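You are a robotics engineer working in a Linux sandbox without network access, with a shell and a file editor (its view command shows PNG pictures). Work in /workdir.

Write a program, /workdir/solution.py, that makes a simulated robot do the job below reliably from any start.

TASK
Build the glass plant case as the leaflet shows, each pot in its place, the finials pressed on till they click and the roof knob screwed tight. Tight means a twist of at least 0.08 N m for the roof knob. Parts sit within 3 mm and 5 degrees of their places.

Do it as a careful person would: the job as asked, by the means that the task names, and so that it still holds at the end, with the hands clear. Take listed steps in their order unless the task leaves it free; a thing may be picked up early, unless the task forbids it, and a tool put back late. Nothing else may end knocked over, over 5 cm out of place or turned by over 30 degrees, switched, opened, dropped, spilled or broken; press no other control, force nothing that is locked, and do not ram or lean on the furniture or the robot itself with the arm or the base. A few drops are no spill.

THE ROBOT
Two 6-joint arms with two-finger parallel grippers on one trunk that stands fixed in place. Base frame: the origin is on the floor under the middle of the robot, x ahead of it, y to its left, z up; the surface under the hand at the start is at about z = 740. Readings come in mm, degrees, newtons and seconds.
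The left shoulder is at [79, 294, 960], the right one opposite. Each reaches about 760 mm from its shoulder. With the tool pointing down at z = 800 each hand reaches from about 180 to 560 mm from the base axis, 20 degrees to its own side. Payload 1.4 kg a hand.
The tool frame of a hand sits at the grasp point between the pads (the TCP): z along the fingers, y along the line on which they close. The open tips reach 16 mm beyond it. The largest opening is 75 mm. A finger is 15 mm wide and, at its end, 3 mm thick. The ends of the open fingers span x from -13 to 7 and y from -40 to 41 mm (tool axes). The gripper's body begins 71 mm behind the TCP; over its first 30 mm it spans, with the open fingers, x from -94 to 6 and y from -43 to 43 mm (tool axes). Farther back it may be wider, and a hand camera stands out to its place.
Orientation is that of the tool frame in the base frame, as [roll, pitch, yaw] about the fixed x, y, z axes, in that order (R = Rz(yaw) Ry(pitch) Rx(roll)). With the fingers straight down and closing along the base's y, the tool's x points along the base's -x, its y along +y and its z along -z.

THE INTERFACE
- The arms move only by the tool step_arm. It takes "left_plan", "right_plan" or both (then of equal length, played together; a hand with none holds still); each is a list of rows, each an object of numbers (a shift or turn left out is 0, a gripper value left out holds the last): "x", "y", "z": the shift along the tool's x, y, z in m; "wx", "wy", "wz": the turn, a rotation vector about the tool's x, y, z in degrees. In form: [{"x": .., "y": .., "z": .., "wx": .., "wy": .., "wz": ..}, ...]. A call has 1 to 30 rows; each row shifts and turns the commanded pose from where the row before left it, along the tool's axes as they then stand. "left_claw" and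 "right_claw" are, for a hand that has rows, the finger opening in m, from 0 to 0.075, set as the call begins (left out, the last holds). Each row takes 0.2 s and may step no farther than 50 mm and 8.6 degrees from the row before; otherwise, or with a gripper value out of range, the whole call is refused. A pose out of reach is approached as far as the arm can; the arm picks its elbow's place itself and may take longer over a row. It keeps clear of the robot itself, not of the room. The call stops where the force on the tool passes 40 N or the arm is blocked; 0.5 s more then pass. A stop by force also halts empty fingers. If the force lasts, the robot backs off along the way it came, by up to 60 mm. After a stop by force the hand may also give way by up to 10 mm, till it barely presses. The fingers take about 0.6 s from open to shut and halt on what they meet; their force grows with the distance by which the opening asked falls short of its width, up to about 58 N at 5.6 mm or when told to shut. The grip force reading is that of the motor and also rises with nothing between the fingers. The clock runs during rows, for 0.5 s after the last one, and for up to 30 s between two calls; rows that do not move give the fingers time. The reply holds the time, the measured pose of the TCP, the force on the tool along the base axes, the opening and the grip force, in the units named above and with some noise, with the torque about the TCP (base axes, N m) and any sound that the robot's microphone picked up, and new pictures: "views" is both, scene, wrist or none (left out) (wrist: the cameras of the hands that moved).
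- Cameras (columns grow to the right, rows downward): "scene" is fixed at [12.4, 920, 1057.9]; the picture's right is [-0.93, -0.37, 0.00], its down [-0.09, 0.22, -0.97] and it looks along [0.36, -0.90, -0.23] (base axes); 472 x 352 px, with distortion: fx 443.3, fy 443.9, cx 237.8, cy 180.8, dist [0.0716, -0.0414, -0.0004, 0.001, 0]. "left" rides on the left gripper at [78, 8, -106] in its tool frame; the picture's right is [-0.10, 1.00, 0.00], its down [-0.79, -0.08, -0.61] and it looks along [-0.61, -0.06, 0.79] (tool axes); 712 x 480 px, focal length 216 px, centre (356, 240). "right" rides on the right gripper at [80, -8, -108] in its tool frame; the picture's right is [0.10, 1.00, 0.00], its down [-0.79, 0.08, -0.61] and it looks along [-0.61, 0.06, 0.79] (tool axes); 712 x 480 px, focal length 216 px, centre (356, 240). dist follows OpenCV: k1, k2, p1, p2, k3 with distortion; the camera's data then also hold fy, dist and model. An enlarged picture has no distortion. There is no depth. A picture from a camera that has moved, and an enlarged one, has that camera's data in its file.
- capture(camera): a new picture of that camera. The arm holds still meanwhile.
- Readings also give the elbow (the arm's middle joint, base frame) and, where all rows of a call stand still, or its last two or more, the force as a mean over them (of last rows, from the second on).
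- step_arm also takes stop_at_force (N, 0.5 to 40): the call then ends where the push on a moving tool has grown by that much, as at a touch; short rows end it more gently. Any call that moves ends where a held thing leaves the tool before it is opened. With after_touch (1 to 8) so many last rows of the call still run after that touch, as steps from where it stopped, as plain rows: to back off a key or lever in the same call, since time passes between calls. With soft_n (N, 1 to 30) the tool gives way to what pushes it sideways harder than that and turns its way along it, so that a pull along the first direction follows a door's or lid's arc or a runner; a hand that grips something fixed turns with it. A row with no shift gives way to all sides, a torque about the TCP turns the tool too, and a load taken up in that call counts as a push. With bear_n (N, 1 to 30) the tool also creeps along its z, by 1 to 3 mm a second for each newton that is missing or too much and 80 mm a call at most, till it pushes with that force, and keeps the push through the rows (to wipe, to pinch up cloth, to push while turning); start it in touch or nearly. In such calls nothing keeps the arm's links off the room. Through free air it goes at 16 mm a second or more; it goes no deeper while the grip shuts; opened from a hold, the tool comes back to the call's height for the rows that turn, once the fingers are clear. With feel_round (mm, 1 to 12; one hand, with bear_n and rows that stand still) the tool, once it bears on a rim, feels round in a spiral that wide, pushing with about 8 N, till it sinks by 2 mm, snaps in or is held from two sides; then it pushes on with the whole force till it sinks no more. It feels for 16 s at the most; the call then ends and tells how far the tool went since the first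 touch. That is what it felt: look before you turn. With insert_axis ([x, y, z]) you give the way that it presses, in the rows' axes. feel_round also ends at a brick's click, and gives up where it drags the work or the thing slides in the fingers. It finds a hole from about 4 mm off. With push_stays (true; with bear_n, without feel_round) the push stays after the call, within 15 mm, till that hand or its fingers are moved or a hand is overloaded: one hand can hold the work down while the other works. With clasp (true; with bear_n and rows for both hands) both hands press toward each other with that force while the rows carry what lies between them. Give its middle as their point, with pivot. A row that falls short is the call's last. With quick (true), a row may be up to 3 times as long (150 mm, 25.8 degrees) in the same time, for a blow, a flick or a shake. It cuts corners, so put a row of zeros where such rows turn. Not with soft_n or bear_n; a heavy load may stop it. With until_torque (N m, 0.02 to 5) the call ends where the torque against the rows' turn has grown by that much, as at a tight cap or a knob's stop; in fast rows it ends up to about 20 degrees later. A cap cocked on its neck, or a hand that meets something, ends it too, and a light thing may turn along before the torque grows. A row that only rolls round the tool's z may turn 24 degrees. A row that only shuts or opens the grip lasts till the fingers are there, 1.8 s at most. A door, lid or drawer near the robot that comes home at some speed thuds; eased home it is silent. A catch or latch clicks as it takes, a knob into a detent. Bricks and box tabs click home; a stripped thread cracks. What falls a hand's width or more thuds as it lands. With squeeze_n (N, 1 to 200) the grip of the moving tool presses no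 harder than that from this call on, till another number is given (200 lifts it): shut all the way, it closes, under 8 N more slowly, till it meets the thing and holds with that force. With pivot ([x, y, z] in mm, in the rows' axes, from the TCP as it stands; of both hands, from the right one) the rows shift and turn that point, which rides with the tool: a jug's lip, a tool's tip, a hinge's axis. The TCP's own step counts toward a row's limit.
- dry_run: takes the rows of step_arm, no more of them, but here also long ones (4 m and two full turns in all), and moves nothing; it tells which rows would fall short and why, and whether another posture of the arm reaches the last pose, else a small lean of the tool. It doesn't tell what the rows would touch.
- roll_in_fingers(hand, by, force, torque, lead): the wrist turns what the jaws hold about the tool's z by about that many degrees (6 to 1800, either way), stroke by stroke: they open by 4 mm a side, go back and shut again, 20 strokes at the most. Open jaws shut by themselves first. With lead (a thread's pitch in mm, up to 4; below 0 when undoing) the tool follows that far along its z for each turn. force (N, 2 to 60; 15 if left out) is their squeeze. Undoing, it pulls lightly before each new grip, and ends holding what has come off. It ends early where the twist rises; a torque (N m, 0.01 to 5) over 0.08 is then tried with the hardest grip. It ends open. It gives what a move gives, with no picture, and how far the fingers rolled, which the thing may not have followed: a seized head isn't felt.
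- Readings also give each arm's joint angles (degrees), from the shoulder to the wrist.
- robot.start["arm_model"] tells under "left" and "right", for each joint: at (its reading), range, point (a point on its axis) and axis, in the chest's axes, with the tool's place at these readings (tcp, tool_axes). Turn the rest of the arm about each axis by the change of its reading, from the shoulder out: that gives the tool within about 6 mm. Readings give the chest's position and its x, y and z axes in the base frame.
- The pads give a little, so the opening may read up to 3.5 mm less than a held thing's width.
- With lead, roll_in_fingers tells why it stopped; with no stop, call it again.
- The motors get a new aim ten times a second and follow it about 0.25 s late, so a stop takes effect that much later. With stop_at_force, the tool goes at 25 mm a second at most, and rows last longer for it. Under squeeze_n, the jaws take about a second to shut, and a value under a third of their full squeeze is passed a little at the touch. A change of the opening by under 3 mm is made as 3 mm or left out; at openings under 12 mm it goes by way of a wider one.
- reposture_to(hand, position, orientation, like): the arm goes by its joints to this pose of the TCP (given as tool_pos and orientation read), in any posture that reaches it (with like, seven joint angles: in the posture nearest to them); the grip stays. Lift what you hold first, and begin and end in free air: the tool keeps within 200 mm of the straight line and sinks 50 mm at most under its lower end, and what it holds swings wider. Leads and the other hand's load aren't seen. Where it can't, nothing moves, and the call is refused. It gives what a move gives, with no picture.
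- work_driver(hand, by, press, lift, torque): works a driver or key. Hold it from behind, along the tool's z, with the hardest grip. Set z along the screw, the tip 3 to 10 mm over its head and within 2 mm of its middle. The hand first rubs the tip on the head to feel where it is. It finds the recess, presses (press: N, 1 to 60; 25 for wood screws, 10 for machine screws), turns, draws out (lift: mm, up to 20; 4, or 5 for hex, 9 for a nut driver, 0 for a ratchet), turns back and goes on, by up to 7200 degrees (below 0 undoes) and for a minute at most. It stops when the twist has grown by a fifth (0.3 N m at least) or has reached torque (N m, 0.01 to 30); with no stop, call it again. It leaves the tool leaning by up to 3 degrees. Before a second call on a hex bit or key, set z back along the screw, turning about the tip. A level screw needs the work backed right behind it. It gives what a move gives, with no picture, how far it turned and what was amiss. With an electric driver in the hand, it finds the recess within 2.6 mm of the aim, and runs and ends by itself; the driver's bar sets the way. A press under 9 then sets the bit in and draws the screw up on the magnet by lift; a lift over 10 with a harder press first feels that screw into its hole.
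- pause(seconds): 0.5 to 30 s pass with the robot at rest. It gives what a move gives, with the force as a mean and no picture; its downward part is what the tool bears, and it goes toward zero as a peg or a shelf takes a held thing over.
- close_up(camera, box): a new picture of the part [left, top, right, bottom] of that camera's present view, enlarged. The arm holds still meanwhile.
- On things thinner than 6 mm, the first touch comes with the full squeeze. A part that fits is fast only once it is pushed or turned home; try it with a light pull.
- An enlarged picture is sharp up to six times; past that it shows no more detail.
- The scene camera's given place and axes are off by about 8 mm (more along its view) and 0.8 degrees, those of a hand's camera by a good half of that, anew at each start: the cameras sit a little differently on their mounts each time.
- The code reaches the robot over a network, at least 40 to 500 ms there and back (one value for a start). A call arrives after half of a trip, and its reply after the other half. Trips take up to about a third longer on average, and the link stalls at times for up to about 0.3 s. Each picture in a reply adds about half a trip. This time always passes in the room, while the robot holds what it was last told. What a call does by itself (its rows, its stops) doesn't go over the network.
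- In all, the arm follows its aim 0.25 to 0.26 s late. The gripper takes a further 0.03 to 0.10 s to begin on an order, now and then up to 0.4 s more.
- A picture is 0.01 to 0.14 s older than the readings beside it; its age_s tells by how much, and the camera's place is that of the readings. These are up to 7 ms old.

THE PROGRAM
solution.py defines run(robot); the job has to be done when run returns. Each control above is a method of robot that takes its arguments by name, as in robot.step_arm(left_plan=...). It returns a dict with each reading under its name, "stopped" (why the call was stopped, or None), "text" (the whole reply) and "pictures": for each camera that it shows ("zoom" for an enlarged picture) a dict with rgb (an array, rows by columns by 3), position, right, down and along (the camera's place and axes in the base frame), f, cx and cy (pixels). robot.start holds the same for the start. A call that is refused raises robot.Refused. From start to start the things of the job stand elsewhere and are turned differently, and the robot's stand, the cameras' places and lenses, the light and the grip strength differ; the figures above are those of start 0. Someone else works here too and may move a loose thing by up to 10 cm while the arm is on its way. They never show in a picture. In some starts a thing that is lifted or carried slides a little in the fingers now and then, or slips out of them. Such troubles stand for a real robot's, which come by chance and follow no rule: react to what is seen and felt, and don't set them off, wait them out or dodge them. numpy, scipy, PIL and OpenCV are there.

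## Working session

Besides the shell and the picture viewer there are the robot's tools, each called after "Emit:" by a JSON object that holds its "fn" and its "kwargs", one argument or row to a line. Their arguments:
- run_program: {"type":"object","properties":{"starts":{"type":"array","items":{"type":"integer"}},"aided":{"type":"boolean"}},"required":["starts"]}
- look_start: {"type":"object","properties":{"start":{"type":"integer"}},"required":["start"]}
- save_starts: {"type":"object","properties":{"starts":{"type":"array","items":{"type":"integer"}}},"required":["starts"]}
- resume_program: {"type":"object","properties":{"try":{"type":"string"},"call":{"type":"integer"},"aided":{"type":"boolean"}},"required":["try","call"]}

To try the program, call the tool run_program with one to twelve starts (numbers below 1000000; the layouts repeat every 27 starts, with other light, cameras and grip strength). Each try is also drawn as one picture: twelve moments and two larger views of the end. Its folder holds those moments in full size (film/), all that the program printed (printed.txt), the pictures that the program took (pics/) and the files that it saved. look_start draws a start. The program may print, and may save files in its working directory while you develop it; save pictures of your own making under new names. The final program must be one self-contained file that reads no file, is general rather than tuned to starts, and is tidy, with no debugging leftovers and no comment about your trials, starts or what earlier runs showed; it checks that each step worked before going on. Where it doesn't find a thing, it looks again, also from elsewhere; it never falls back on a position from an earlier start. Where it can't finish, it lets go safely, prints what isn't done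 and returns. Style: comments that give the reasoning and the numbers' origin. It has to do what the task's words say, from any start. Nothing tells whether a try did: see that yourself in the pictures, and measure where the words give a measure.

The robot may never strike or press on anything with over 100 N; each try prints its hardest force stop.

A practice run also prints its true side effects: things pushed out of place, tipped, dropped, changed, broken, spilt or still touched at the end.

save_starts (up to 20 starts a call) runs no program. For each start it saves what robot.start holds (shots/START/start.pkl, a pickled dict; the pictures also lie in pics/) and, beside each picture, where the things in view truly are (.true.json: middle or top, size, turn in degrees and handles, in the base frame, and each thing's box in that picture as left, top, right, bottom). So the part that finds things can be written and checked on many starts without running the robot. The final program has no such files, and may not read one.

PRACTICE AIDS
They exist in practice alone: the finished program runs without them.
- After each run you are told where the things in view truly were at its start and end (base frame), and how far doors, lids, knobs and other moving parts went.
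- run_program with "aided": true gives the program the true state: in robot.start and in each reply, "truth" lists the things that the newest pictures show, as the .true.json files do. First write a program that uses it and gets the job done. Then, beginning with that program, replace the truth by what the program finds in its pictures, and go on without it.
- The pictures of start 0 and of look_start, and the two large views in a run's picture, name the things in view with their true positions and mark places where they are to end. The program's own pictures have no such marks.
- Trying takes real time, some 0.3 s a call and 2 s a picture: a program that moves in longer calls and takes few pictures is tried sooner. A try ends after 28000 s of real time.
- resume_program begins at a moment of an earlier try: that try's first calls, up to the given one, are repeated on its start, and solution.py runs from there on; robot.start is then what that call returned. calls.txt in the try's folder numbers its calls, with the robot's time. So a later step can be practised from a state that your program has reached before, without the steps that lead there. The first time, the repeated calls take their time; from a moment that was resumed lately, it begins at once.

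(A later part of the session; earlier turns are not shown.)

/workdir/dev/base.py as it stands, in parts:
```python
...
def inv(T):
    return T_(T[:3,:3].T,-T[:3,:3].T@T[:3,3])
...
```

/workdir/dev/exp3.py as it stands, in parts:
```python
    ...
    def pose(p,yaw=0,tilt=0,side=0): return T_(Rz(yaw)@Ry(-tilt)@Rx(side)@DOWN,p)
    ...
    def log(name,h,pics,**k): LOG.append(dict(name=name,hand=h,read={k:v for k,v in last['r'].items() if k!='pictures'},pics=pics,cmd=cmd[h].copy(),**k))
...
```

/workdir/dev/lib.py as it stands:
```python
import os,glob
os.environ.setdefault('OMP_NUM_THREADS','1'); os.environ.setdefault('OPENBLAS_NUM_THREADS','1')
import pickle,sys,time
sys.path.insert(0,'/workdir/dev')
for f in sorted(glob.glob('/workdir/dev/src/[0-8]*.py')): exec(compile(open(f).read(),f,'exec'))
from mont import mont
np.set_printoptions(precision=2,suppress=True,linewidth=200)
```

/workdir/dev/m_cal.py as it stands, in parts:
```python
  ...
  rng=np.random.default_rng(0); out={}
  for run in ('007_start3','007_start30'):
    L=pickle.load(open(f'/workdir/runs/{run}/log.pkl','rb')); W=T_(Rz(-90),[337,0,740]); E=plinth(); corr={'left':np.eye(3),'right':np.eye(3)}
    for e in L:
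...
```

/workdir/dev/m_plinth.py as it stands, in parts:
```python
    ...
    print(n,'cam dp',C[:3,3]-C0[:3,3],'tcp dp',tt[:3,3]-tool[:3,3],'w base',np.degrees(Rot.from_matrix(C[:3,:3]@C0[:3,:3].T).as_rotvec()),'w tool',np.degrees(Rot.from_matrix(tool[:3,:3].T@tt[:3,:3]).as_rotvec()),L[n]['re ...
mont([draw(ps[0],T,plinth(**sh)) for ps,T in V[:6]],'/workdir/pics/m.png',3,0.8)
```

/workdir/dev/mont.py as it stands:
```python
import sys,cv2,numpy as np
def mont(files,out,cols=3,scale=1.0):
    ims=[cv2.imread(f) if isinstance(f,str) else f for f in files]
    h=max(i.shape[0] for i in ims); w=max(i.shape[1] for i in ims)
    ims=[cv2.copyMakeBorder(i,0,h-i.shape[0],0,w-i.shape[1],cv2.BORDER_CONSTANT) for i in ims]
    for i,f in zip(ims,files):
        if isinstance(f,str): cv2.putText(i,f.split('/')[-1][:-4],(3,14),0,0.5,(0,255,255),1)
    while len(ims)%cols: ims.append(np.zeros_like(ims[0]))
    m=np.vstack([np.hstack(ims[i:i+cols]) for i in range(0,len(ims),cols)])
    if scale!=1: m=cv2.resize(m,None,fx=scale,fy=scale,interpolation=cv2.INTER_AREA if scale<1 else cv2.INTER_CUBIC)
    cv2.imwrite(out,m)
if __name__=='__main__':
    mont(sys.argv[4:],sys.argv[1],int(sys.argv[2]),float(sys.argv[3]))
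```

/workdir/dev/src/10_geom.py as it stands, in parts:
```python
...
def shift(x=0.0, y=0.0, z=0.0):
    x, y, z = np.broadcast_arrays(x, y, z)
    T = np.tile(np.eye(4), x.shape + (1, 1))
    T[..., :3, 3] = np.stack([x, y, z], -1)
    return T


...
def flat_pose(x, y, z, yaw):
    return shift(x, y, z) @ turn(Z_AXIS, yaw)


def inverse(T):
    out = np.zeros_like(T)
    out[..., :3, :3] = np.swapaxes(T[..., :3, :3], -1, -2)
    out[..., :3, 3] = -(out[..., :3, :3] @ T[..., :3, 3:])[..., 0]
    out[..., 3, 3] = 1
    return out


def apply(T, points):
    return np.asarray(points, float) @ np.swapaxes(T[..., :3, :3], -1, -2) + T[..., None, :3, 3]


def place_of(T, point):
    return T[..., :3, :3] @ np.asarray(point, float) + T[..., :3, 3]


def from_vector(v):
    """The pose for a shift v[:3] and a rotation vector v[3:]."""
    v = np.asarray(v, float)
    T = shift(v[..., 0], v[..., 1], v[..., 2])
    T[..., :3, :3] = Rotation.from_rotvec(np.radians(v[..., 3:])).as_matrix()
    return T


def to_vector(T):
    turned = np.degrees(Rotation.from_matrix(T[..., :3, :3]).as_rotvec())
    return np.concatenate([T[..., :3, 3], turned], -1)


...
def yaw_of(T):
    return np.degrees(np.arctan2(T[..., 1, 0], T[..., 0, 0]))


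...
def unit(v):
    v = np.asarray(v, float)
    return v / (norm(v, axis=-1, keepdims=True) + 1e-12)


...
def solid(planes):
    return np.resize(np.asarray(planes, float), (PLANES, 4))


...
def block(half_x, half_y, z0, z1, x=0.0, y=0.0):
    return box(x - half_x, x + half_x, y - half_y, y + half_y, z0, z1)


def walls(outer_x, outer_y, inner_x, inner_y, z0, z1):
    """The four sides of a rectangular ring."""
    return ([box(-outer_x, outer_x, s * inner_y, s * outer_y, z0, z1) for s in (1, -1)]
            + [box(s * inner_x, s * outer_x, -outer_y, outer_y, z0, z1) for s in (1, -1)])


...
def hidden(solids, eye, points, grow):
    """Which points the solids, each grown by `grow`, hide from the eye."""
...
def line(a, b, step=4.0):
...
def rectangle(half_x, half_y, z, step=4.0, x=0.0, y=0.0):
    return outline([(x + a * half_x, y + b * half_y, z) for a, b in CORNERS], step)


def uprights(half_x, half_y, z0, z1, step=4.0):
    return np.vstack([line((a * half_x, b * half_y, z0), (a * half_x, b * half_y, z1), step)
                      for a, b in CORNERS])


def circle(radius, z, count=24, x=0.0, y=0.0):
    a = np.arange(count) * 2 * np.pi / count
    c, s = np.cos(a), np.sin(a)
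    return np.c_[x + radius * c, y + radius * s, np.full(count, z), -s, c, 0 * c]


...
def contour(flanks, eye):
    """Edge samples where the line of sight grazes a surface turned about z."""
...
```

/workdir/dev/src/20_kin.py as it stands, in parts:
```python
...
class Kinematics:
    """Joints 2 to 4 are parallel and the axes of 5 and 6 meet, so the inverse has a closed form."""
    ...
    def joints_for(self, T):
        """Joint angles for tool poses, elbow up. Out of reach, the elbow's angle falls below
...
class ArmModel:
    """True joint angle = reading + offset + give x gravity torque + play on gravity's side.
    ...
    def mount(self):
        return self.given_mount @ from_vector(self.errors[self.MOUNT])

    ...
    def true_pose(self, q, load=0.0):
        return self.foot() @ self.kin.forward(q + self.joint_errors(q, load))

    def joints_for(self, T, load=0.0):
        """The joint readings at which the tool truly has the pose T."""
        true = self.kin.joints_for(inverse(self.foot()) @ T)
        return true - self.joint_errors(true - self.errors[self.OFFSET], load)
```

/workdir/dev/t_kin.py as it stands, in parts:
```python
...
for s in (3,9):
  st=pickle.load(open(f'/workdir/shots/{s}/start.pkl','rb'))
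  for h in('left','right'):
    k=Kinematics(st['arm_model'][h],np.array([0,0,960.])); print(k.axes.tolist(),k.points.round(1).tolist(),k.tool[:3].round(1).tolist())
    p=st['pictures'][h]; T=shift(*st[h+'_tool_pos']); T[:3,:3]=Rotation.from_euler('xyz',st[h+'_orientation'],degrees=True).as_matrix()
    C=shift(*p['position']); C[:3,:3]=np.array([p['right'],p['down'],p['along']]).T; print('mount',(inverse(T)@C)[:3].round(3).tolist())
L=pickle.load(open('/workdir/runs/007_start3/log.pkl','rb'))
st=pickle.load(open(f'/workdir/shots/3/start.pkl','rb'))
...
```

```bash
cd /workdir/dev; cat > src/40_vision.py <<'EOF'


# ---------------------------------------------------------------------------------------------
# Seeing: a part is found by laying its edges on the edges of a picture
# ---------------------------------------------------------------------------------------------

DIRECTIONS = 8  # edge directions told apart in the coarse search


class View:
    """One picture, with the camera's pose and the solids that may stand in its way."""

    def __init__(self, picture, pose, blockers=()):
        self.rgb = picture["rgb"]
        self.f, self.centre = picture["f"], np.array([picture["cx"], picture["cy"]])
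        self.size = np.array(self.rgb.shape[1::-1])
        self.pose = pose
        self.blockers = np.reshape(blockers, (-1, PLANES, 4))
        # The root evens out the contrast between dark and light parts.
        smooth = cv2.GaussianBlur(16 * np.sqrt(self.rgb.astype(np.float32) + 8), (0, 0), 0.9)
        self.dx = cv2.Sobel(smooth, -1, 1, 0, scale=0.125)
        self.dy = cv2.Sobel(smooth, -1, 0, 1, scale=0.125)
        # Most pixels show no edge, so the median gradient is the camera's grain.
        grain = np.median(np.sqrt((self.dx[::4, ::4] ** 2 + self.dy[::4, ::4] ** 2).sum(-1)))
        self.faint = max(2.2 * grain, 1.5)
        self.distances = None

    def pixels(self, points):
        """Pixels of points in the camera's frame."""
        return points[..., :2] / np.maximum(points[..., 2:], 1e-3) * self.f + self.centre

    def inside(self, pixels, border=3):
        return ((pixels > border) & (pixels < self.size - 1 - border)).all(-1)

    def on_level(self, pixels, z):
        """Where the rays through these pixels meet the height z."""
        pixels = np.reshape(pixels, (-1, 2))
        rays = np.c_[(pixels - self.centre) / self.f, np.ones(len(pixels))] @ self.pose[:3, :3].T
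        return self.pose[:3, 3] + rays * ((z - self.pose[2, 3]) / np.minimum(rays[:, 2:], -1e-3))

    def trace(self, T, edges):
        """Camera coordinates, pixels and picture directions of the edges of a part at T."""
        seen_from = inverse(self.pose) @ T
        points = apply(seen_from, edges[:, :3])
        along = edges[:, 3:] @ np.swapaxes(seen_from[..., :3, :3], -1, -2)
        across = along[..., :2] * points[..., 2:] - points[..., :2] * along[..., 2:]
        return points, self.pixels(points), across

    def edge_distance(self, pixels, directions):
        """Pixels to the nearest edge of about that direction."""
        if self.distances is None:
            dx, dy = (np.int16(8 * d) for d in (self.dx, self.dy))
            is_edge = cv2.Canny(dx, dy, 8 * self.faint, 14 * self.faint, L2gradient=True) > 0
            rows, columns = np.nonzero(is_edge)
            gx, gy = self.dx[rows, columns], self.dy[rows, columns]
            angle = 0.5 * np.arctan2(2 * (gx * gy).sum(1), (gx * gx - gy * gy).sum(1)) + np.pi / 2
            maps = []
            for k in range(DIRECTIONS):
                off = (angle / np.pi * DIRECTIONS - k + DIRECTIONS / 2) % DIRECTIONS
                near = np.abs(off - DIRECTIONS / 2) < 0.95
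                image = np.ones(is_edge.shape, np.uint8)
                image[rows[near], columns[near]] = 0
                maps.append(cv2.distanceTransform(image, cv2.DIST_L2, 3))
            self.distances = np.minimum(maps, 1e3)
        angle = np.arctan2(directions[..., 1], directions[..., 0])
        k = np.round(angle / np.pi * DIRECTIONS).astype(int) % DIRECTIONS
        at = np.clip(pixels + 0.5, 0, self.size - 1).astype(int)
        return self.distances[k, at[..., 1], at[..., 0]]

    def edge_offsets(self, pixels, normals, reach):
        """For each sample, the sub-pixel way along its normal to the likeliest edge, and whether
        there is one."""
        steps = np.arange(-reach - 1, reach + 1.1, 0.5)
        at = (pixels[:, None] + steps[:, None] * normals[:, None]).astype(np.float32)
        dx, dy = (cv2.remap(d, at, None, cv2.INTER_CUBIC) for d in (self.dx, self.dy))
        nx, ny = normals[:, 0, None, None], normals[:, 1, None, None]
        across, along = norm(dx * nx + dy * ny, axis=2), norm(dx * ny - dy * nx, axis=2)
        before, here, after = across[:, :-2], across[:, 1:-1], across[:, 2:]
        peak = (here >= before) & (here > after) & (here > self.faint) & (here > 1.7 * along[:, 1:-1])
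        liking = peak * here / (here + 3 * self.faint) * np.exp(-1.5 * (steps[1:-1] / reach) ** 2)
        row, best = np.arange(len(pixels)), liking.argmax(1)
        a, b, c = before[row, best], here[row, best], after[row, best]
        return steps[best + 1] + 0.25 * (a - c) / np.minimum(a - 2 * b + c, -1e-6), peak[row, best]


def visible_edges(shape, T, view):
    """The edge samples of a shape at T which this view should show."""
    eye = place_of(inverse(T), view.pose[:3, 3])
    edges = shape.edges_from(eye)
    points, pixels, across = view.trace(T, edges)
    end_on = norm(across, axis=1) < 0.2 * points[:, 2]
    edges = edges[(points[:, 2] > 20) & view.inside(pixels) & ~end_on]
    # The part's own solids are shrunk, since its edges lie on them; others are grown, since
    # they are only known to a millimetre or so.
    edges = edges[~hidden(shape.opaque, eye, edges[:, :3], -0.12)]
    return edges[~hidden(view.blockers, view.pose[:3, 3], apply(T, edges[:, :3]), 0.8)]


def doubt_about(T, frame, spreads):
    """Columns of small motions of the pose T, in its own axes, for independent shifts along and
    turns about the axes of another frame."""
    relative = inverse(T) @ frame
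    R, p = relative[:3, :3], relative[:3, 3]
    columns = np.zeros((6, 6))
    columns[:3, :3] = columns[3:, 3:] = R
    columns[:3, 3:] = np.radians(np.cross(p, R.T).T)
    return columns * spreads


def support(view, poses, edges, slack):
    """For each pose, the share of the samples that have an edge within about `slack` mm."""
    points, pixels, across = view.trace(poses, edges)
    allowed = np.maximum(slack * view.f / np.maximum(points[..., 2], 20), 1.8)
    near = np.maximum(1 - (view.edge_distance(pixels, across) / allowed) ** 2, 0)
    return np.where(view.inside(pixels) & (points[..., 2] > 20), near, 0.2).mean(-1)


def thinned(rows, count):
    return rows[np.linspace(0, len(rows) - 1, min(count, len(rows))).astype(int)]


def edge_slopes(view, T, edges):
    """Pixels and normals of edge samples, and how a small motion of T moves them along the normal."""
    points, pixels, across = view.trace(T, edges)
    normals = unit(np.c_[-across[:, 1], across[:, 0]])
    pull = np.c_[normals, -(normals * points[:, :2]).sum(1) / points[:, 2]] * view.f / points[:, 2:]
    pull = pull @ view.pose[:3, :3].T @ T[:3, :3]
    return pixels, normals, np.c_[pull, np.radians(np.cross(edges[:, :3], pull))]


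def settle_roughly(shape, guess, root, views):
    """Random search with a shrinking tolerance, so that no nearby wrong edge holds the fit.
    A pose is guess @ from_vector(root @ u), with u of unit spread. Gives the best few u."""
    sets = [(view, thinned(visible_edges(shape, guess, view), 110)) for view in views]
    sets = [(view, edges) for view, edges in sets if len(edges) > 5]
    if not sets:
        return np.zeros((1, 6))
    moves = np.vstack([edge_slopes(view, guess, edges)[2] @ root * view.trace(guess, edges)[0][:, 2:]
                       / view.f for view, edges in sets])  # mm per unit of u
    stiffness = moves.T @ moves / len(moves)
    slack = max(0.6 * np.sqrt(np.trace(stiffness)), 0.6)
    rng = np.random.default_rng(0)
    u = np.vstack([np.zeros(6), 1.2 * rng.standard_normal((900, 6))])
    while True:
        poses = guess @ from_vector(u @ root.T)
        score = sum(len(edges) * support(view, poses, edges, slack) for view, edges in sets)
        u = u[np.argsort(0.004 * (u ** 2).sum(1) - score / len(moves))]
        if slack <= 0.6:
            return u[:1]
        slack = max(0.55 * slack, 0.6)
        step = np.linalg.cholesky(np.linalg.inv(8 * stiffness / slack ** 2 + 3 * np.eye(6)))
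        u = np.vstack([u[:25], np.repeat(u[:25], 16, 0) + rng.standard_normal((400, 6)) @ step.T])


class Fit:
    """A fitted pose. `share` of the visible edge samples (`count` of them) lie on picture edges;
    `information` is what the pictures alone tell about the pose, `spread` what doubt is left."""

    def __init__(self, pose, share=0.0, count=0, information=None, spread=None, surprise=0.0):
        self.pose, self.share, self.count = pose, share, count
        self.information, self.spread, self.surprise = information, spread, surprise

    def good(self, share=0.5, count=25):
        return self.share >= share and self.count >= count and self.surprise < 5


def fit_pose(shape, guess, doubt, views, rough=True):
    """The pose near `guess` at which the shape's edges lie best on the views' edges. The columns
    of `doubt` say how the guess may be wrong."""
    root = np.linalg.cholesky(doubt @ doubt.T + 1e-6 * np.eye(6))
    u = settle_roughly(shape, guess, root, views)[0] if rough else np.zeros(6)
    for reach in (5, 3.5, 2.5, 2):
        T = guess @ from_vector(root @ u)
        matches, total = [], 0
        for view in views:
            edges = visible_edges(shape, T, view)
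            if len(edges):
                pixels, normals, _ = edge_slopes(view, T, edges)
                offsets, found = view.edge_offsets(pixels, normals, reach)
                matches.append((view, edges[found], (pixels + offsets[:, None] * normals)[found]))
                total += len(edges)
        if sum(len(edges) for _, edges, _ in matches) < 6:
            return Fit(guess)
        for _ in range(3):
            T = guess @ from_vector(root @ u)
            misses, slopes = [], []
            for view, edges, targets in matches:
                pixels, normals, slope = edge_slopes(view, T, edges)
                misses.append(((pixels - targets) * normals).sum(1))
                slopes.append(slope)
            miss, slope = np.concatenate(misses), np.vstack(slopes)
            # Neighbouring samples err together, so each counts as good to only 1.2 pixels.
            weight = 1 / (1 + (miss / (0.3 * reach)) ** 2) / 1.2 ** 2
            information = slope.T @ (slope * weight[:, None])
            stiffness = root.T @ information @ root + np.eye(6)
            u = u - np.linalg.solve(stiffness, root.T @ slope.T @ (weight * miss) + u)
    count = int((np.abs(miss) < 1.1).sum())
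    spread = np.sqrt(np.diag(root @ np.linalg.inv(stiffness) @ root.T))
    return Fit(guess @ from_vector(root @ u), count / total, count, information, spread, norm(u))
EOF
cat > src/30_parts.py <<'EOF'


class Shape:
    def __init__(self, edges, solids, flanks=None, opaque=None):
        self.edges = np.vstack(edges)
        self.solids = np.array(solids)
        self.opaque = self.solids if opaque is None else np.reshape(opaque, (-1, PLANES, 4))
        self.flanks = flanks

    def edges_from(self, eye):
        if self.flanks is None:
            return self.edges
        return np.vstack([self.edges, contour(self.flanks, eye)])
EOF
cat > meas.py <<'EOF'
from lib import *
def camT(p):
    C=shift(*p['position']); C[:3,:3]=Rotation.from_matrix(np.array([p['right'],p['down'],p['along']]).T).as_matrix(); return C
def readT(r,h):
    T=shift(*r[h+'_tool_pos']); T[:3,:3]=Rotation.from_euler('xyz',r[h+'_orientation'],degrees=True).as_matrix(); return T
def draw(view,items,scale=1):
    img=cv2.resize(view.rgb[:,:,::-1],None,fx=scale,fy=scale,interpolation=cv2.INTER_CUBIC)
    for shape,T in items:
        E=visible_edges(shape,T,view)
        if not len(E): continue
        px,n,_=edge_slopes(view,T,E); o,f=view.edge_offsets(px,n,2)
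        for (u,v),ok in zip((px+.5)*scale-.5,f&(abs(o)<1.1)): cv2.circle(img,(int(round(u*8)),int(round(v*8))),8,(255,0,255) if ok else (255,255,0),-1,cv2.LINE_AA,3)
    return img
def shape_ba(model,sh,free,obs,reaches=(8,5,3,2,2),sig=(2,2,2,.4,.4,.4),psig=3):
    """obs: list of [views,T,(doubt)] ; each has own 6-dof pose with prior"""
    sh=dict(sh); n=len(free); T0=[o[1].copy() for o in obs]
    for reach in reaches:
        S=model(**sh); H=np.eye(n+6*len(obs))*1e-9; g=np.zeros(len(H)); allm=[]
        H[:n,:n]+=np.eye(n)/psig**2
        Sp=[model(**{**sh,k:sh[k]+0.01}) for k in free]
        for j,o in enumerate(obs):
            T=o[1]; sl=slice(n+6*j,n+6*j+6)
            P=np.diag(1/np.array(o[2] if len(o)>2 else sig,float)**2); H[sl,sl]+=P; g[sl]+=P@to_vector(inverse(T0[j])@T)
            for v in o[0]:
                eye=place_of(inverse(T),v.pose[:3,3]); A=S.edges_from(eye); E=visible_edges(S,T,v)
                if not len(E): continue
                idx=np.array([np.argmin(abs(A-e).sum(1)) for e in E])
                px,nr,slope=edge_slopes(v,T,E); off,f=v.edge_offsets(px,nr,reach)
                J=np.zeros((len(E),len(H))); J[:,sl]=slope
                for k,S2 in enumerate(Sp):
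                    A2=S2.edges_from(eye)
                    if len(A2)==len(A): J[:,k]=(slope[:,:3]*(A2[idx,:3]-E[:,:3])).sum(1)/0.01
                w=f/(1+(off/(0.3*reach))**2); H+=J.T@(J*w[:,None]); g+=J.T@(w*-off); allm+=list(abs(off[f]))
        d=-np.linalg.solve(H,g)
        for k,x in zip(free,d): sh[k]+=x
        for j,o in enumerate(obs): o[1]=o[1]@from_vector(d[n+6*j:n+6*j+6])
    sd=np.sqrt(np.diag(np.linalg.inv(H)))
    print('med',round(np.median(allm),2),len(allm),' '.join(f'{k}={sh[k]:.2f}({s:.2f})' for k,s in zip(free,sd)))
    return sh
EOF
cat > m_finger.py <<'EOF'
from meas import *
ims=[]
for run,h in(('007_start3','l'),('007_start30','r')):
    L={e['name']:e for e in pickle.load(open(f'/workdir/runs/{run}/log.pkl','rb'))}
    for w in (75,25):
        e=L[f'{h}w{w}']; p=e['pics'][1]; M=inverse(readT(e['read'],e['hand']))@camT(p); print(M[:3,3],e['read'][e['hand']+'_width'],p['f'],p['cx'],p['cy'])
        img=(255*(p['rgb'][:,:,::-1]/255.)**0.55).astype(np.uint8).copy()
        for x in range(0,712,50): cv2.line(img,(x,0),(x,6),(0,255,255)); cv2.putText(img,str(x),(x,18),0,.35,(0,255,255))
        for y in range(0,480,50): cv2.line(img,(0,y),(6,y),(0,255,255)); cv2.putText(img,str(y),(8,y+4),0,.35,(0,255,255))
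        ims.append(img)
mont(ims,'/workdir/pics/m.png',2,1.2)
EOF
python3 m_finger.py
```

```text
[  79.54    7.67 -108.19] 75.0 640.3 356.0 237.0
[  79.64    7.53 -108.15] 25.1 640.3 356.0 237.0
[  79.25   -6.66 -108.12] 74.9 640.3 356.0 237.0
[  79.36   -6.51 -107.81] 24.8 640.3 356.0 237.0
```

View /workdir/pics/m.png

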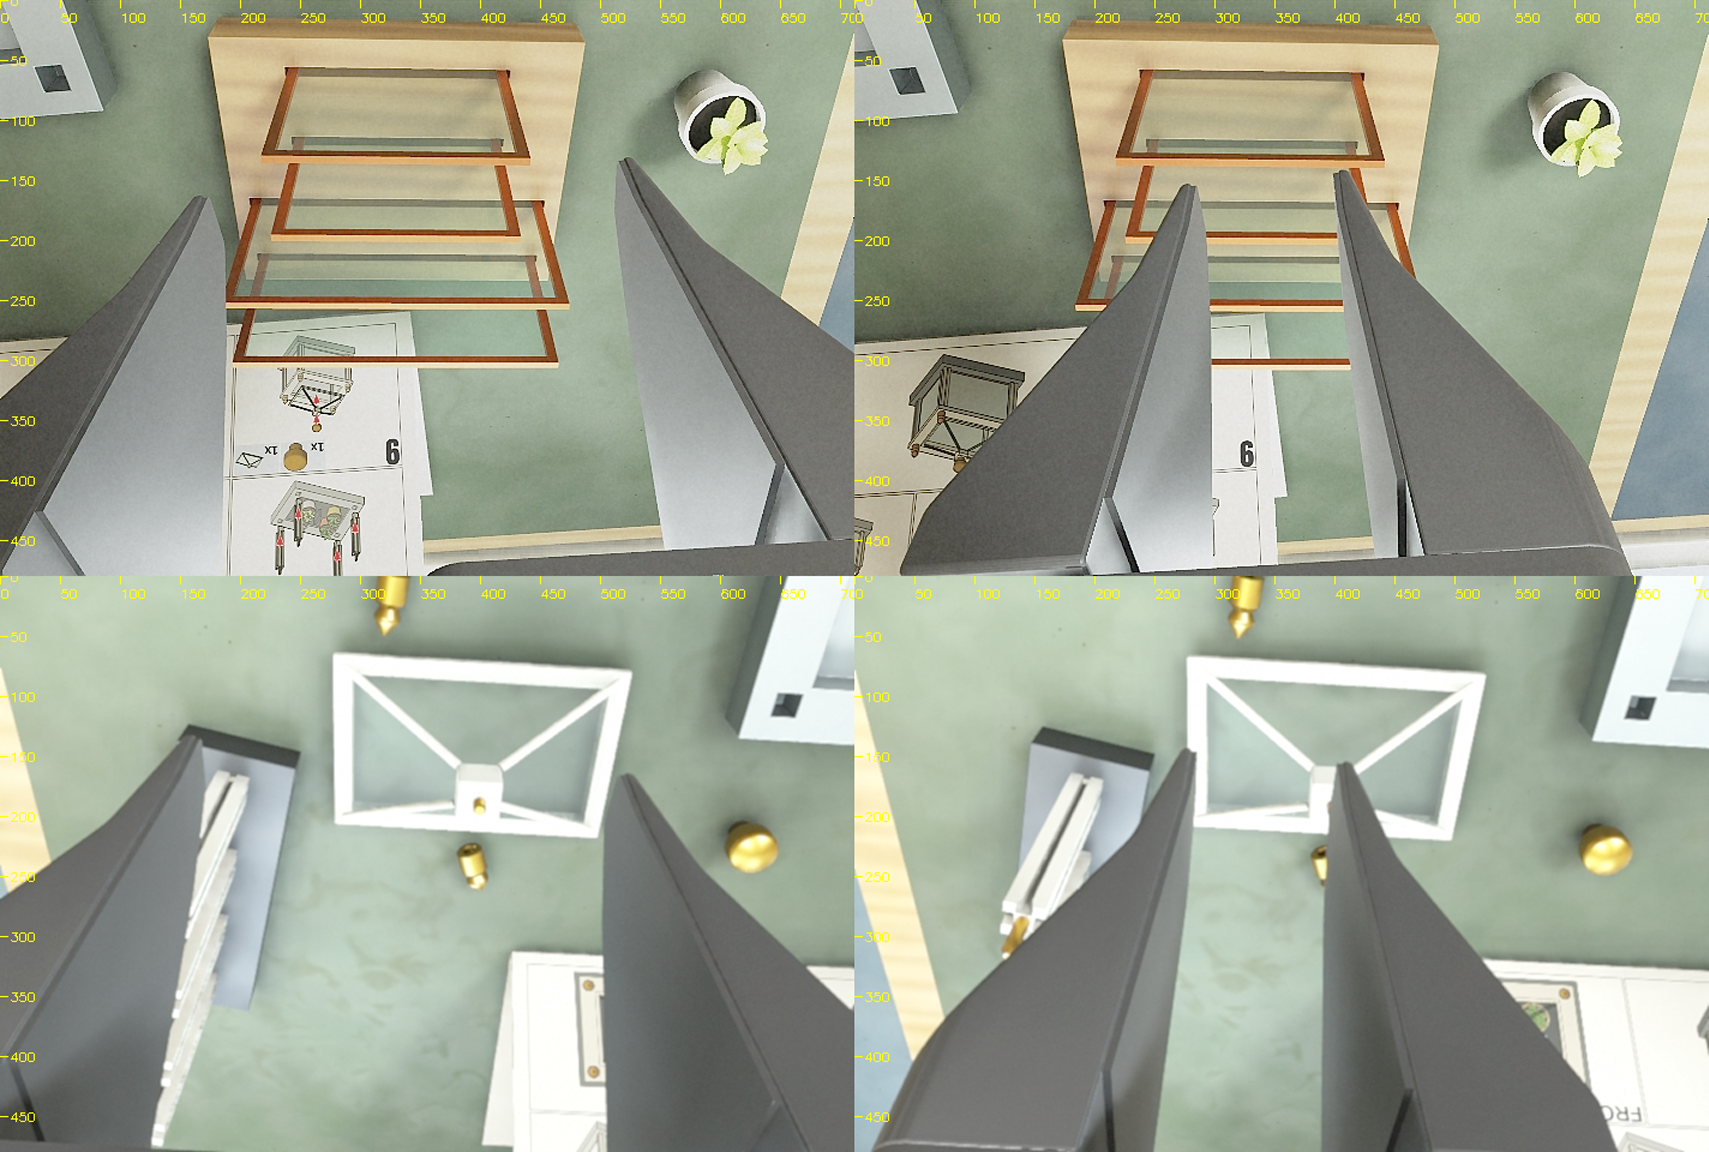

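```bash
cd /workdir/dev; cat > m_finger.py <<'EOF'
from meas import *
L={e['name']:e for e in pickle.load(open(f'/workdir/runs/007_start3/log.pkl','rb'))}
e=L['lw75']; p=e['pics'][1]; M=inverse(readT(e['read'],e['hand']))@camT(p)@from_vector([2.1,4,1.3,.1,.1,-.1])
pts={'tip':[(200,197),(627,159),(1190-854,184),(1342-854,171)],'backkink':[(225,248),(615,208),(1207-854,234),(1336-854,220)],'outkink':[(122,298),(703,240),(1138-854,272),(1392-854,252)],'padcorner':[(38,511),(777,461),(1104-854,497),(1397-854,474)],'outfar':[None,None,(905-854,512),(1598-854,485)]}
for k,P in pts.items():
    def res(x):
        r=[]
        for (s,w),uv in zip([(-1,75),(1,75),(-1,25),(1,25)],P):
            if uv is None: continue
            c=place_of(inverse(M),[x[0],s*(w/2+x[1]),x[2]]); r+=list(c[:2]/c[2]*p['f']+[p['cx'],p['cy']]-np.array(uv)/1.2)
        return np.array(r+[0.01*(x[0]-4)])
    s=least_squares(res,[0,0,0.]); print(k,s.x,s.fun)
EOF
python3 m_finger.py
```

```text
tip [ 6.72  1.23 11.78] [ 0.66 -1.07  1.13  0.39 -0.16  0.22 -0.55  0.35  0.03]
backkink [-4.39 -0.24 12.34] [-0.17 -4.02  0.85  2.9   0.4  -1.04  0.16  1.94 -0.08]
outkink [  7.13   6.87 -15.56] [ 1.21 -8.35  1.98  2.06 -1.43  2.96 -1.47  3.08  0.03]
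padcorner [  7.84   3.15 -56.91] [ 0.   -2.42  5.23  0.94  6.98 -2.08  1.74  2.35  0.04]
outfar [ 15.57  20.45 -64.42] [ 0.39  6.42 -0.37 -6.09  0.12]
```

```bash
cd /workdir/dev; cat > m_finger.py <<'EOF'
from meas import *
def ln(a,b,n): 
    a,b=np.array(a,float),np.array(b,float); t=0.08+0.84*(np.arange(n)+.5)/n
    return np.c_[a+t[:,None]*(b-a),np.tile(unit(b-a),(n,1))]
def fing(w,xa,ua0,zt,ua1,za1,ua2,xb,zb,xb2,ub2,ub):
    E=np.vstack([ln((xa,ua0,zt),(xa,ua1,za1),14),ln((xa,ua1,za1),(xa,ua2,-42),12),ln((xa,ub,zt),(xb,ub,zb),8),ln((xb,ub,zb),(xb2,ub2,-12),14),ln((xa,0.5,zt),(xa,ua0-.3,zt),3)])
    E[:,1]+=w/2
    return np.vstack([E,E*[1,-1,1,1,-1,1]])
sh=dict(xa=6.7,ua0=2.5,zt=12,ua1=6.9,za1=-15.5,ua2=17,xb=-4.4,zb=12.3,xb2=-23,ub2=0,ub=0)
obs=[]
for run in('007_start3','007_start30'):
    L={e['name']:e for e in pickle.load(open(f'/workdir/runs/{run}/log.pkl','rb'))}
    for h in 'lr':
        vs=[]
        for w in (75,50,25):
            e=L[f'{h}w{w}']; p=e['pics'][1]; vs.append((View(p,inverse(readT(e['read'],e['hand']))@camT(p)),e['read'][e['hand']+'_width']))
        obs.append([vs,np.eye(4)])
for s in list(range(29))+[54]:
    st=pickle.load(open(f'/workdir/shots/{s}/start.pkl','rb'))
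    for h in('left','right'):
        p=st['pictures'][h]; obs.append([[(View(p,inverse(readT(st,h))@camT(p)),st[h+'_width'])],np.eye(4)])
for o in obs:
    v,w=o[0][0]; f=fit_pose(Shape([fing(w,**sh)],[box(0,1,0,1,500,501)]),np.eye(4),doubt_about(np.eye(4),v.pose,[4,4,4,.4,.4,.4]),[v]); o[1]=f.pose; o.append(f.share)
print(np.array([o[2] for o in obs])); obs=[o for o in obs if o[2]>0.5]
free=list(sh); n=len(free)
for reach in (10,8,5,3,2,2,2):
    H=np.eye(n+6*len(obs))*1e-9; g=np.zeros(len(H)); H[:n,:n]+=np.eye(n)/25; am=[]
    for j,o in enumerate(obs):
        T=o[1]; sl=slice(n+6*j,n+6*j+6); D=doubt_about(T,o[0][0][0].pose,[3,3,3,.3,.3,.3]); P=np.linalg.inv(D@D.T); H[sl,sl]+=P; g[sl]+=P@to_vector(T)
        for v,w in o[0]:
            E=fing(w,**sh); px,nr,slope=edge_slopes(v,T,E); ok=v.inside(px); rc=reach if j<4 else min(reach,3); off,f=v.edge_offsets(px,nr,rc)
            J=np.zeros((len(E),len(H))); J[:,sl]=slope
            for k,nm in enumerate(free): J[:,k]=(slope[:,:3]*(fing(w,**{**sh,nm:sh[nm]+.01})-E)[:,:3]).sum(1)/.01
            ww=ok*f/(1+(off/(.3*rc))**2); H+=J.T@(J*ww[:,None]); g-=J.T@(ww*off); am+=list(abs(off[f&ok]))
    d=-np.linalg.solve(H,g)
    for k,x in zip(free,d): sh[k]+=x
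    for j,o in enumerate(obs): o[1]=o[1]@from_vector(d[n+6*j:n+6*j+6])
    print(np.median(am),{k:round(float(x),2) for k,x in sh.items()})
M=np.array([to_vector(inverse(o[0][0][0].pose)@inverse(o[1])@o[0][0][0].pose) for o in obs]); print(M[:4],M.mean(0),M.std(0))
mont([draw(o[0][k][0],[(Shape([fing(o[0][k][1],**sh)],[box(0,1,0,1,500,501)]),o[1])]) for o,k in((obs[0],0),(obs[3],2))],'/workdir/pics/m.png',2,1.2)
EOF
python3 m_finger.py
```

```text
[0.75 0.69 0.77 0.84 0.85 0.81 0.82 0.81 0.83 0.92 0.87 0.83 0.91 0.88 0.86 0.88 0.84 0.92 0.79 0.87 0.84 0.93 0.81 0.82 0.75 0.88 0.75 0.75 0.86 0.83 0.71 0.81 0.79 0.83 0.85 0.85 0.86 0.76 0.83
 0.75 0.85 0.82 0.9  0.79 0.85 0.76 0.65 0.75 0.81 0.81 0.79 0.87 0.65 0.83 0.71 0.83 0.79 0.95 0.88 0.87 0.82 0.92 0.8  0.84]
0.35412422273137073 {'xa': 6.27, 'ua0': 2.66, 'zt': 14.92, 'ua1': 7.52, 'za1': -12.34, 'ua2': 19.76, 'xb': -5.05, 'zb': 15.57, 'xb2': -27.09, 'ub2': 0.11, 'ub': 0.13}
0.20495363525401672 {'xa': 6.15, 'ua0': 2.71, 'zt': 14.92, 'ua1': 7.59, 'za1': -12.13, 'ua2': 20.1, 'xb': -5.66, 'zb': 15.56, 'xb2': -27.61, 'ub2': 0.27, 'ub': 0.13}
0.17709016408952197 {'xa': 6.16, 'ua0': 2.71, 'zt': 14.84, 'ua1': 7.58, 'za1': -12.14, 'ua2': 20.13, 'xb': -5.8, 'zb': 15.35, 'xb2': -27.82, 'ub2': 0.33, 'ub': 0.1}
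0.1737783155367486 {'xa': 6.17, 'ua0': 2.69, 'zt': 14.78, 'ua1': 7.55, 'za1': -12.13, 'ua2': 20.1, 'xb': -5.81, 'zb': 15.18, 'xb2': -27.95, 'ub2': 0.35, 'ub': 0.08}
0.17117115550849898 {'xa': 6.18, 'ua0': 2.67, 'zt': 14.74, 'ua1': 7.53, 'za1': -12.14, 'ua2': 20.08, 'xb': -5.79, 'zb': 15.06, 'xb2': -28.01, 'ub2': 0.37, 'ub': 0.06}
0.16911495492967737 {'xa': 6.2, 'ua0': 2.66, 'zt': 14.7, 'ua1': 7.53, 'za1': -12.16, 'ua2': 20.07, 'xb': -5.79, 'zb': 15.0, 'xb2': -28.04, 'ub2': 0.38, 'ub': 0.05}
0.16932690610032308 {'xa': 6.21, 'ua0': 2.66, 'zt': 14.69, 'ua1': 7.52, 'za1': -12.17, 'ua2': 20.06, 'xb': -5.79, 'zb': 14.96, 'xb2': -28.05, 'ub2': 0.38, 'ub': 0.04}
[[ 2.81  2.66  1.92 -0.13 -0.04  0.06]
 [-5.57 -2.69 -5.31  0.26  0.28  0.03]
 [-0.3   0.33  6.72 -0.17 -0.14 -0.25]
 [ 1.18  1.64  4.36 -0.12  0.3   0.01]] [0.59 0.01 0.01 0.01 0.03 0.01] [2.92 2.81 5.6  0.12 0.12 0.27]
```

View /workdir/pics/m.png

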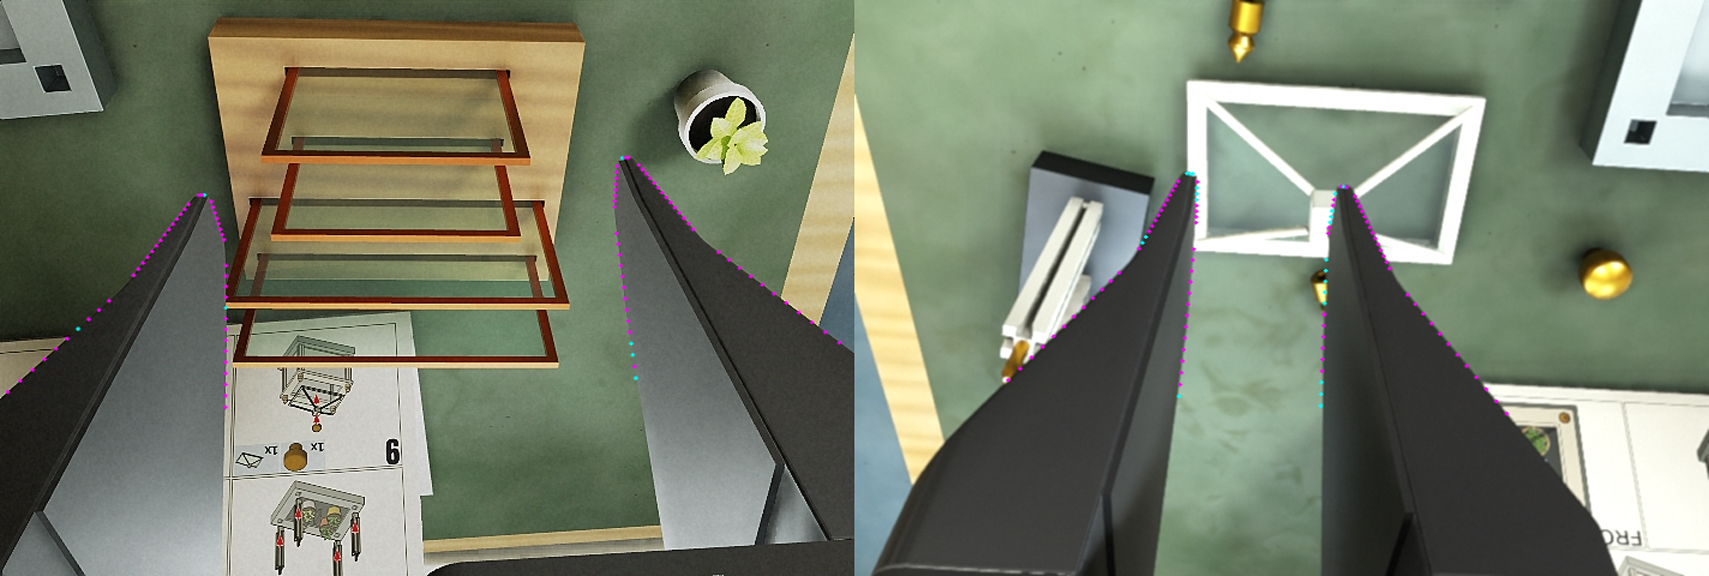

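```bash
cd /workdir/dev; sed -i 's/self.f, self.centre = picture\["f"\], np.array(\[picture\["cx"\], picture\["cy"\]\])/self.f = picture["f"]\n        self.centre = np.array([picture["cx"], picture["cy"]]) - 0.5  # pixel 0 spans 0 to 1/' src/40_vision.py
cat > src/45_calib.py <<'EOF'


class Calibration:
    """Fits both arms' errors to all that their cameras have seen of things at rest on the table."""

    def __init__(self, models):
        self.models = models
        self.sightings = {hand: [] for hand in models}
        self.fingers = {hand: [] for hand in models}
        self.resting = {}  # one entry for each time a thing lay still: (x, y, z, yaw)

    @staticmethod
    def whitener(fit, floor):
        """Turns a miss of the fitted pose into units of its doubt."""
        doubt = np.linalg.inv(fit.information + 1e-4 * np.eye(6)) + floor @ floor.T
        return np.linalg.inv(np.linalg.cholesky(doubt))

    def add_fingers(self, hand, view, fit):
        floor = np.diag([0.1, 0.1, 0.1, 0.1, 0.1, 0.1])
        self.fingers[hand].append((inverse(view.pose) @ fit.pose, self.whitener(fit, floor)))

    def add_sighting(self, hand, q, load, view, fit, rest, z):
        # The model leaves about half a millimetre and 0.15 degrees unexplained at the tool.
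        tool = self.models[hand].true_pose(q, load)
        floor = doubt_about(fit.pose, tool, [0.5, 0.5, 0.5, 0.15, 0.15, 0.15])
        self.resting.setdefault(rest, np.array([*fit.pose[:2, 3], z, yaw_of(fit.pose)]))
        self.sightings[hand].append((q, load, inverse(view.pose) @ fit.pose,
                                     self.whitener(fit, floor), rest))

    def misses(self, hand, errors, places, rests):
        model = self.models[hand]
        model.errors = errors
        out = [errors / model.SPREAD]
        for seen, whitener in self.fingers[hand]:
            out.append(whitener @ to_vector(model.mount() @ seen))
        if self.sightings[hand]:
            q, load, seen, whiteners, rest = zip(*self.sightings[hand])
            lying = flat_pose(*places[[rests.index(r) for r in rest]].T)
            found = model.true_pose(np.array(q), np.array(load)) @ model.mount() @ np.array(seen)
            miss = (np.array(whiteners) @ to_vector(inverse(found) @ lying)[..., None])[..., 0]
            # A sighting that disagrees with the rest (a false fit, a thing that moved) fades out.
            out.append((miss / (1 + (miss ** 2).sum(1, keepdims=True) / 25) ** 0.35).ravel())
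        return np.concatenate(out)

    def solve(self):
        hands, rests = list(self.models), list(self.resting)
        places = np.reshape([self.resting[r] for r in rests], (-1, 4))
        size = len(ArmModel.SPREAD)

        def misses(x):
            places[:, [0, 1, 3]] = x[2 * size:].reshape(-1, 3)
            return np.concatenate([self.misses(hand, x[i * size:(i + 1) * size], places, rests)
                                   for i, hand in enumerate(hands)])

        start = np.concatenate([self.models[hand].errors for hand in hands]
                               + [places[:, [0, 1, 3]].ravel()])
        result = least_squares(misses, start, x_scale="jac", ftol=1e-3, max_nfev=12)
        misses(result.x)
        self.resting = dict(zip(rests, places))
EOF
cat > parts0.py <<'EOF'
from meas import *
def finger_edges(w):
    E=np.vstack([line((6.2,2.66,14.7),(6.2,7.52,-12.2),1.7),line((6.2,7.52,-12.2),(6.2,20.06,-42),2.5),line((6.2,0.05,14.7),(-5.8,0.05,15),1.3),line((-5.8,.05,15),(-28,.38,-12),2.5),line((6.2,0.3,14.7),(6.2,2.6,14.7),.7)])
    E[:,1]+=w/2
    return np.vstack([E,E*[1,-1,1,1,-1,1]])
SECT=[(15.5,-6,2.8),(-12,-28,7.6),(-42,-58,20),(-62,-90,30),(-73,-90,30)]
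def hand_solids(w):
    S=[]
    for (z0,x0,u0),(z1,x1,u1) in zip(SECT,SECT[1:]):
        for s in(1,-1):
            kx=(x1-x0)/(z1-z0); ku=(u1-u0)/(z1-z0)
            P=np.array([[1,0,0,-6.3],[-1,0,kx,x0-kx*z0],[0,-s,0,w/2],[0,s,-ku,-w/2-u0+ku*z0],[0,0,1,-z0],[0,0,-1,z1]],float)
            S.append(solid(P/norm(P[:,:3],axis=1)[:,None]))
    S.append(box(-94,8,-50,50,-101,-71)); S.append(block(30,30,-200,-100,-44))
    return np.array(S)
def plinth(hx=98,hy=73,rx=71.3,ry=46.2,sx=80,sy=55,s=6.35,fl=5.3):
    E=[rectangle(hx,hy,24,4.01),rectangle(rx,ry,24,4.3),rectangle(rx,ry,fl,6.4),uprights(hx,hy,0,24),rectangle(hx,hy,0,8.1)]+[rectangle(s,s,24,2.6,a*sx,b*sy) for a,b in CORNERS]
    return Shape(E,walls(hx,hy,rx,ry,0,24)+[block(hx,hy,0,fl)])
def frame(ix=65,iy=40,sx=80,sy=55,r=3.8,h=10):
    E=[rectangle(92,67,h),rectangle(92,67,0,8),rectangle(ix,iy,h,4.15),rectangle(ix,iy,0,8.1),uprights(92,67,0,10,3)]+[circle(r,h,12,a*sx,b*sy) for a,b in CORNERS]
    return Shape(E,walls(92,67,ix,iy,0,h))
def grid(hx=69.5,hy=44.5,h=18,px=35,py=21,r=17,tx=4,ty=17,th=36,b=14):
    E=[rectangle(hx,hy,h,4.05),rectangle(hx,hy,b,8.1),rectangle(tx,ty,th,3.1),uprights(tx,ty,h,th,3.1)]+[circle(r,h,24,a*px,c*py) for a,c in CORNERS]
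    return Shape(E,[block(hx,hy,b,h),block(tx,ty,h,th)])
def load(run,start):
    st=pickle.load(open(f'/workdir/shots/{start}/start.pkl','rb')); L=pickle.load(open(f'/workdir/runs/{run}/log.pkl','rb'))
    models={h:ArmModel(Kinematics(st['arm_model'][h],np.array([0,0,960.])),inverse(readT(st,h))@camT(st['pictures'][h])) for h in('left','right')}
    return models,{e['name']:e for e in L}
def mkview(models,e,i):
    m=models[e['hand']]; p=e['pics'][i]; q=m.kin.joints_for(camT(p)@inverse(m.given_mount)); tool=m.true_pose(q)
    v=View(p,tool@m.mount(),hand_solids(e['read'][e['hand']+'_width'])@inverse(tool)); v.q=q; v.tool=tool; return v
if __name__=='__main__':
  for run,start in(('007_start3',3),):
    models,L=load(run,start); cal=Calibration(models)
    for h in models:
        for w in (75,25):
            e=L[f'{h[0]}w{w}']; v=View(e['pics'][1],models[h].mount()); f=fit_pose(Shape([finger_edges(e['read'][h+'_width'])],[box(0,1,0,1,500,501)]),np.eye(4),doubt_about(np.eye(4),v.pose,[4,4,7,.4,.4,.4]),[v]); cal.add_fingers(h,v,f); print(f.share,f.spread)
        cal.solve()
    W={('left',0):(plinth(),flat_pose(337,0,740,-90)),('left',1):(grid(),flat_pose(256,202,740,117)),('right',1):(frame(),flat_pose(266,-230,740,-94))}; W['right',0]=W['left',0]
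    obs={0:[],'left':[],'right':[]}
    for h in models:
        n=0
        for i in [15,16,12,10,30]+list(range(32)):
            e=L[f'{h[0]}{i}']; v=mkview(models,e,0); S,T=W[h,e['k']]; t=time.time()
            k=1 if n<2 else 0.3
            f=fit_pose(S,T,doubt_about(T,v.tool,np.array([7,7,7,3,3,3])*k),[v]); 
            if i%4==0 or not f.good(): print(h,i,e['k'],round(f.share,2),f.count,round(f.surprise,1),to_vector(inverse(T)@f.pose),round(time.time()-t,2))
            if f.good(0.55):
                if e['k']==0 or h=='right': cal.add_sighting(h,v.q,0,v,f,(h if e['k'] else '',e['k']),740); n+=1
                if n<5 or n%8==0: t=time.time(); cal.solve(); 
                obs[h if e['k'] else 0].append([[v],f.pose])
    t=time.time(); cal.solve(); print(time.time()-t,cal.resting)
    for h in models: print(models[h].errors.reshape(5,6))
    pickle.dump({h:m.errors for h,m in models.items()},open('err3.pkl','wb'))
    import inspect
    df=lambda f:{k:p.default for k,p in inspect.signature(f).parameters.items()}
    shape_ba(plinth,df(plinth),['rx','ry','sx','sy','s','fl'],obs[0],(3,2,2))
    shape_ba(frame,df(frame),['ix','iy','sx','sy','r','h'],obs['right'],(5,3,2,2))
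    sh=shape_ba(grid,df(grid),['h','px','py','r','tx','ty','b'],obs['left'],(12,8,5,3,2,2))
    mont([draw(o[0][0],[(grid(**sh),o[1])]) for o in obs['left'][:4]],'/workdir/pics/m.png',2,1)
EOF
time python3 parts0.py
```

```text
0.9528301886792453 [0.07 0.09 0.17 0.16 0.14 0.2 ]
0.8636363636363636 [0.22 0.05 0.47 0.1  0.16 0.23]
0.9537037037037037 [0.09 0.08 0.18 0.15 0.15 0.21]
0.8818181818181818 [0.24 0.05 0.47 0.1  0.17 0.22]
left 16 0 0.99 364 0.9 [ 0.97  0.25  2.54 -0.34 -0.92 -1.11] 0.09
left 12 0 0.95 359 3.2 [-3.37  5.92  1.39  0.14 -0.14  0.3 ] 0.08
left 0 0 0.95 253 2.4 [-0.36  3.38 -0.73 -0.47 -0.41  0.26] 0.06
left 4 0 1.0 403 2.9 [-3.22  5.59  0.54  0.02  0.13  0.5 ] 0.06
left 8 1 0.65 169 2.2 [ 0.02 -5.36 -3.46 -0.51 -0.13  0.91] 0.07
left 12 0 0.95 359 2.8 [-2.55  5.78  0.08  0.07  0.08  0.44] 0.08
left 16 0 0.99 363 2.9 [-2.39  6.8   0.19 -0.04  0.04  0.79] 0.07
left 20 1 0.66 177 2.3 [-0.03 -6.08 -1.97 -0.35 -0.59  0.95] 0.07
left 24 0 0.95 383 2.6 [-1.05  5.   -0.56 -0.24 -0.03  0.37] 0.09
left 28 0 0.97 359 3.5 [-2.51  6.85  0.61  0.12  0.15  0.63] 0.09
right 16 0 0.97 416 1.5 [ 3.62 -3.42 -8.72 -0.42  0.38  0.18] 0.09
right 12 0 0.81 357 5.3 [ 7.11 -2.37 -0.18  0.27  0.18 -1.81] 0.08
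right 10 0 0.95 294 5.9 [ 9.3  -4.64 -1.62 -0.7  -0.76 -1.94] 0.06
right 0 0 0.76 337 5.0 [ 7.4  -1.24 -1.78  0.02 -0.18 -1.91] 0.06
right 3 0 0.91 409 6.6 [ 9.03 -8.74 -0.77  0.08 -0.33 -1.74] 0.08
right 4 0 0.99 404 4.8 [ 6.33 -8.05 -0.66  0.43 -0.06 -1.98] 0.06
right 6 0 0.96 357 6.0 [ 6.01 -8.12 -0.07 -0.2  -0.27 -1.76] 0.07
right 7 0 0.92 344 5.5 [ 5.66 -8.2  -0.6  -0.32 -0.26 -1.82] 0.06
right 8 1 0.42 152 4.8 [  1.42 -14.32   4.28  -3.51  -0.32  -1.41] 0.06
right 11 1 0.21 70 4.3 [ -0.32 -10.91  -3.16  -2.89  -0.01  -0.78] 0.07
right 12 0 0.76 338 5.4 [ 6.49 -7.32 -0.44 -0.29 -0.31 -1.62] 0.06
right 13 0 0.94 414 5.8 [ 8.81 -7.28 -0.72  0.19 -0.09 -1.92] 0.06
right 14 1 0.33 122 3.7 [ 8.5  -7.42  0.8  -0.88 -1.2  -1.33] 0.06
right 15 0 0.94 366 6.6 [ 8.43 -6.85  0.51  0.09 -0.1  -2.02] 0.06
right 16 0 0.97 416 6.2 [ 6.68 -7.44  0.39 -0.04  0.24 -1.71] 0.06
right 18 0 0.92 392 5.7 [ 8.   -7.82 -0.29 -0.07  0.27 -1.71] 0.07
right 19 0 0.81 313 5.7 [ 8.24 -7.21 -2.11  0.1  -0.53 -1.93] 0.06
right 20 1 0.7 242 4.9 [ 6.8  -7.64  4.   -0.92 -0.27 -1.28] 0.06
right 21 0 0.81 355 6.3 [ 8.38 -7.41 -0.14 -0.13 -0.11 -1.65] 0.07
right 22 0 0.96 434 5.6 [10.06 -7.01 -1.06  0.18 -0.12 -1.89] 0.06
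right 24 0 0.93 386 5.5 [ 8.16 -6.54 -0.45  0.21 -0.11 -2.04] 0.06
right 28 0 0.85 367 7.4 [11.12 -7.8  -1.89 -0.14 -0.21 -1.61] 0.08
right 29 1 0.31 110 5.0 [ 1.92 -7.47 -9.17 -2.75 -0.55 -1.32] 0.06
right 31 0 0.97 363 5.1 [ 8.41 -6.31 -1.12  0.25 -0.03 -2.06] 0.05
0.6773278713226318 {('', 0): array([330.62,  -7.45, 740.  , -91.74]), ('right', 1): array([ 255.1 , -232.81,  740.  ,  -95.37])}
[[ 2.16  0.39 -0.45 -0.66  1.33  1.75]
 [-0.    0.03  0.03  0.24  0.28  0.02]
 [ 0.    0.   -0.    0.15  0.14  0.  ]
 [-0.74  1.35  0.1   0.05 -0.74 -0.07]
 [ 2.46  3.16  1.94  0.14 -0.01  0.02]]
[[-2.2  -0.26 -0.09  4.86  0.18  2.25]
 [ 0.    0.01 -0.01  0.88  0.07  0.01]
 [ 0.   -0.   -0.    0.18  0.    0.  ]
 [ 0.74 -1.35 -4.34 -0.32  0.03 -0.05]
 [-5.78 -2.62 -5.51  0.28  0.16  0.04]]
med 0.14 13483 rx=71.34(0.02) ry=46.17(0.01) sx=80.13(0.02) sy=55.08(0.02) s=6.31(0.01) fl=5.88(0.05)
med 0.34 1553 ix=64.80(0.05) iy=39.91(0.05) sx=80.00(0.09) sy=54.87(0.09) r=3.37(0.06) h=8.66(0.20)
med 0.21 2946 h=14.30(0.11) px=36.13(0.02) py=22.09(0.02) r=17.03(0.01) tx=2.47(0.03) ty=15.88(0.05) b=14.33(0.12)
real	0m14.934s
user	0m14.163s
sys	0m0.911s
```

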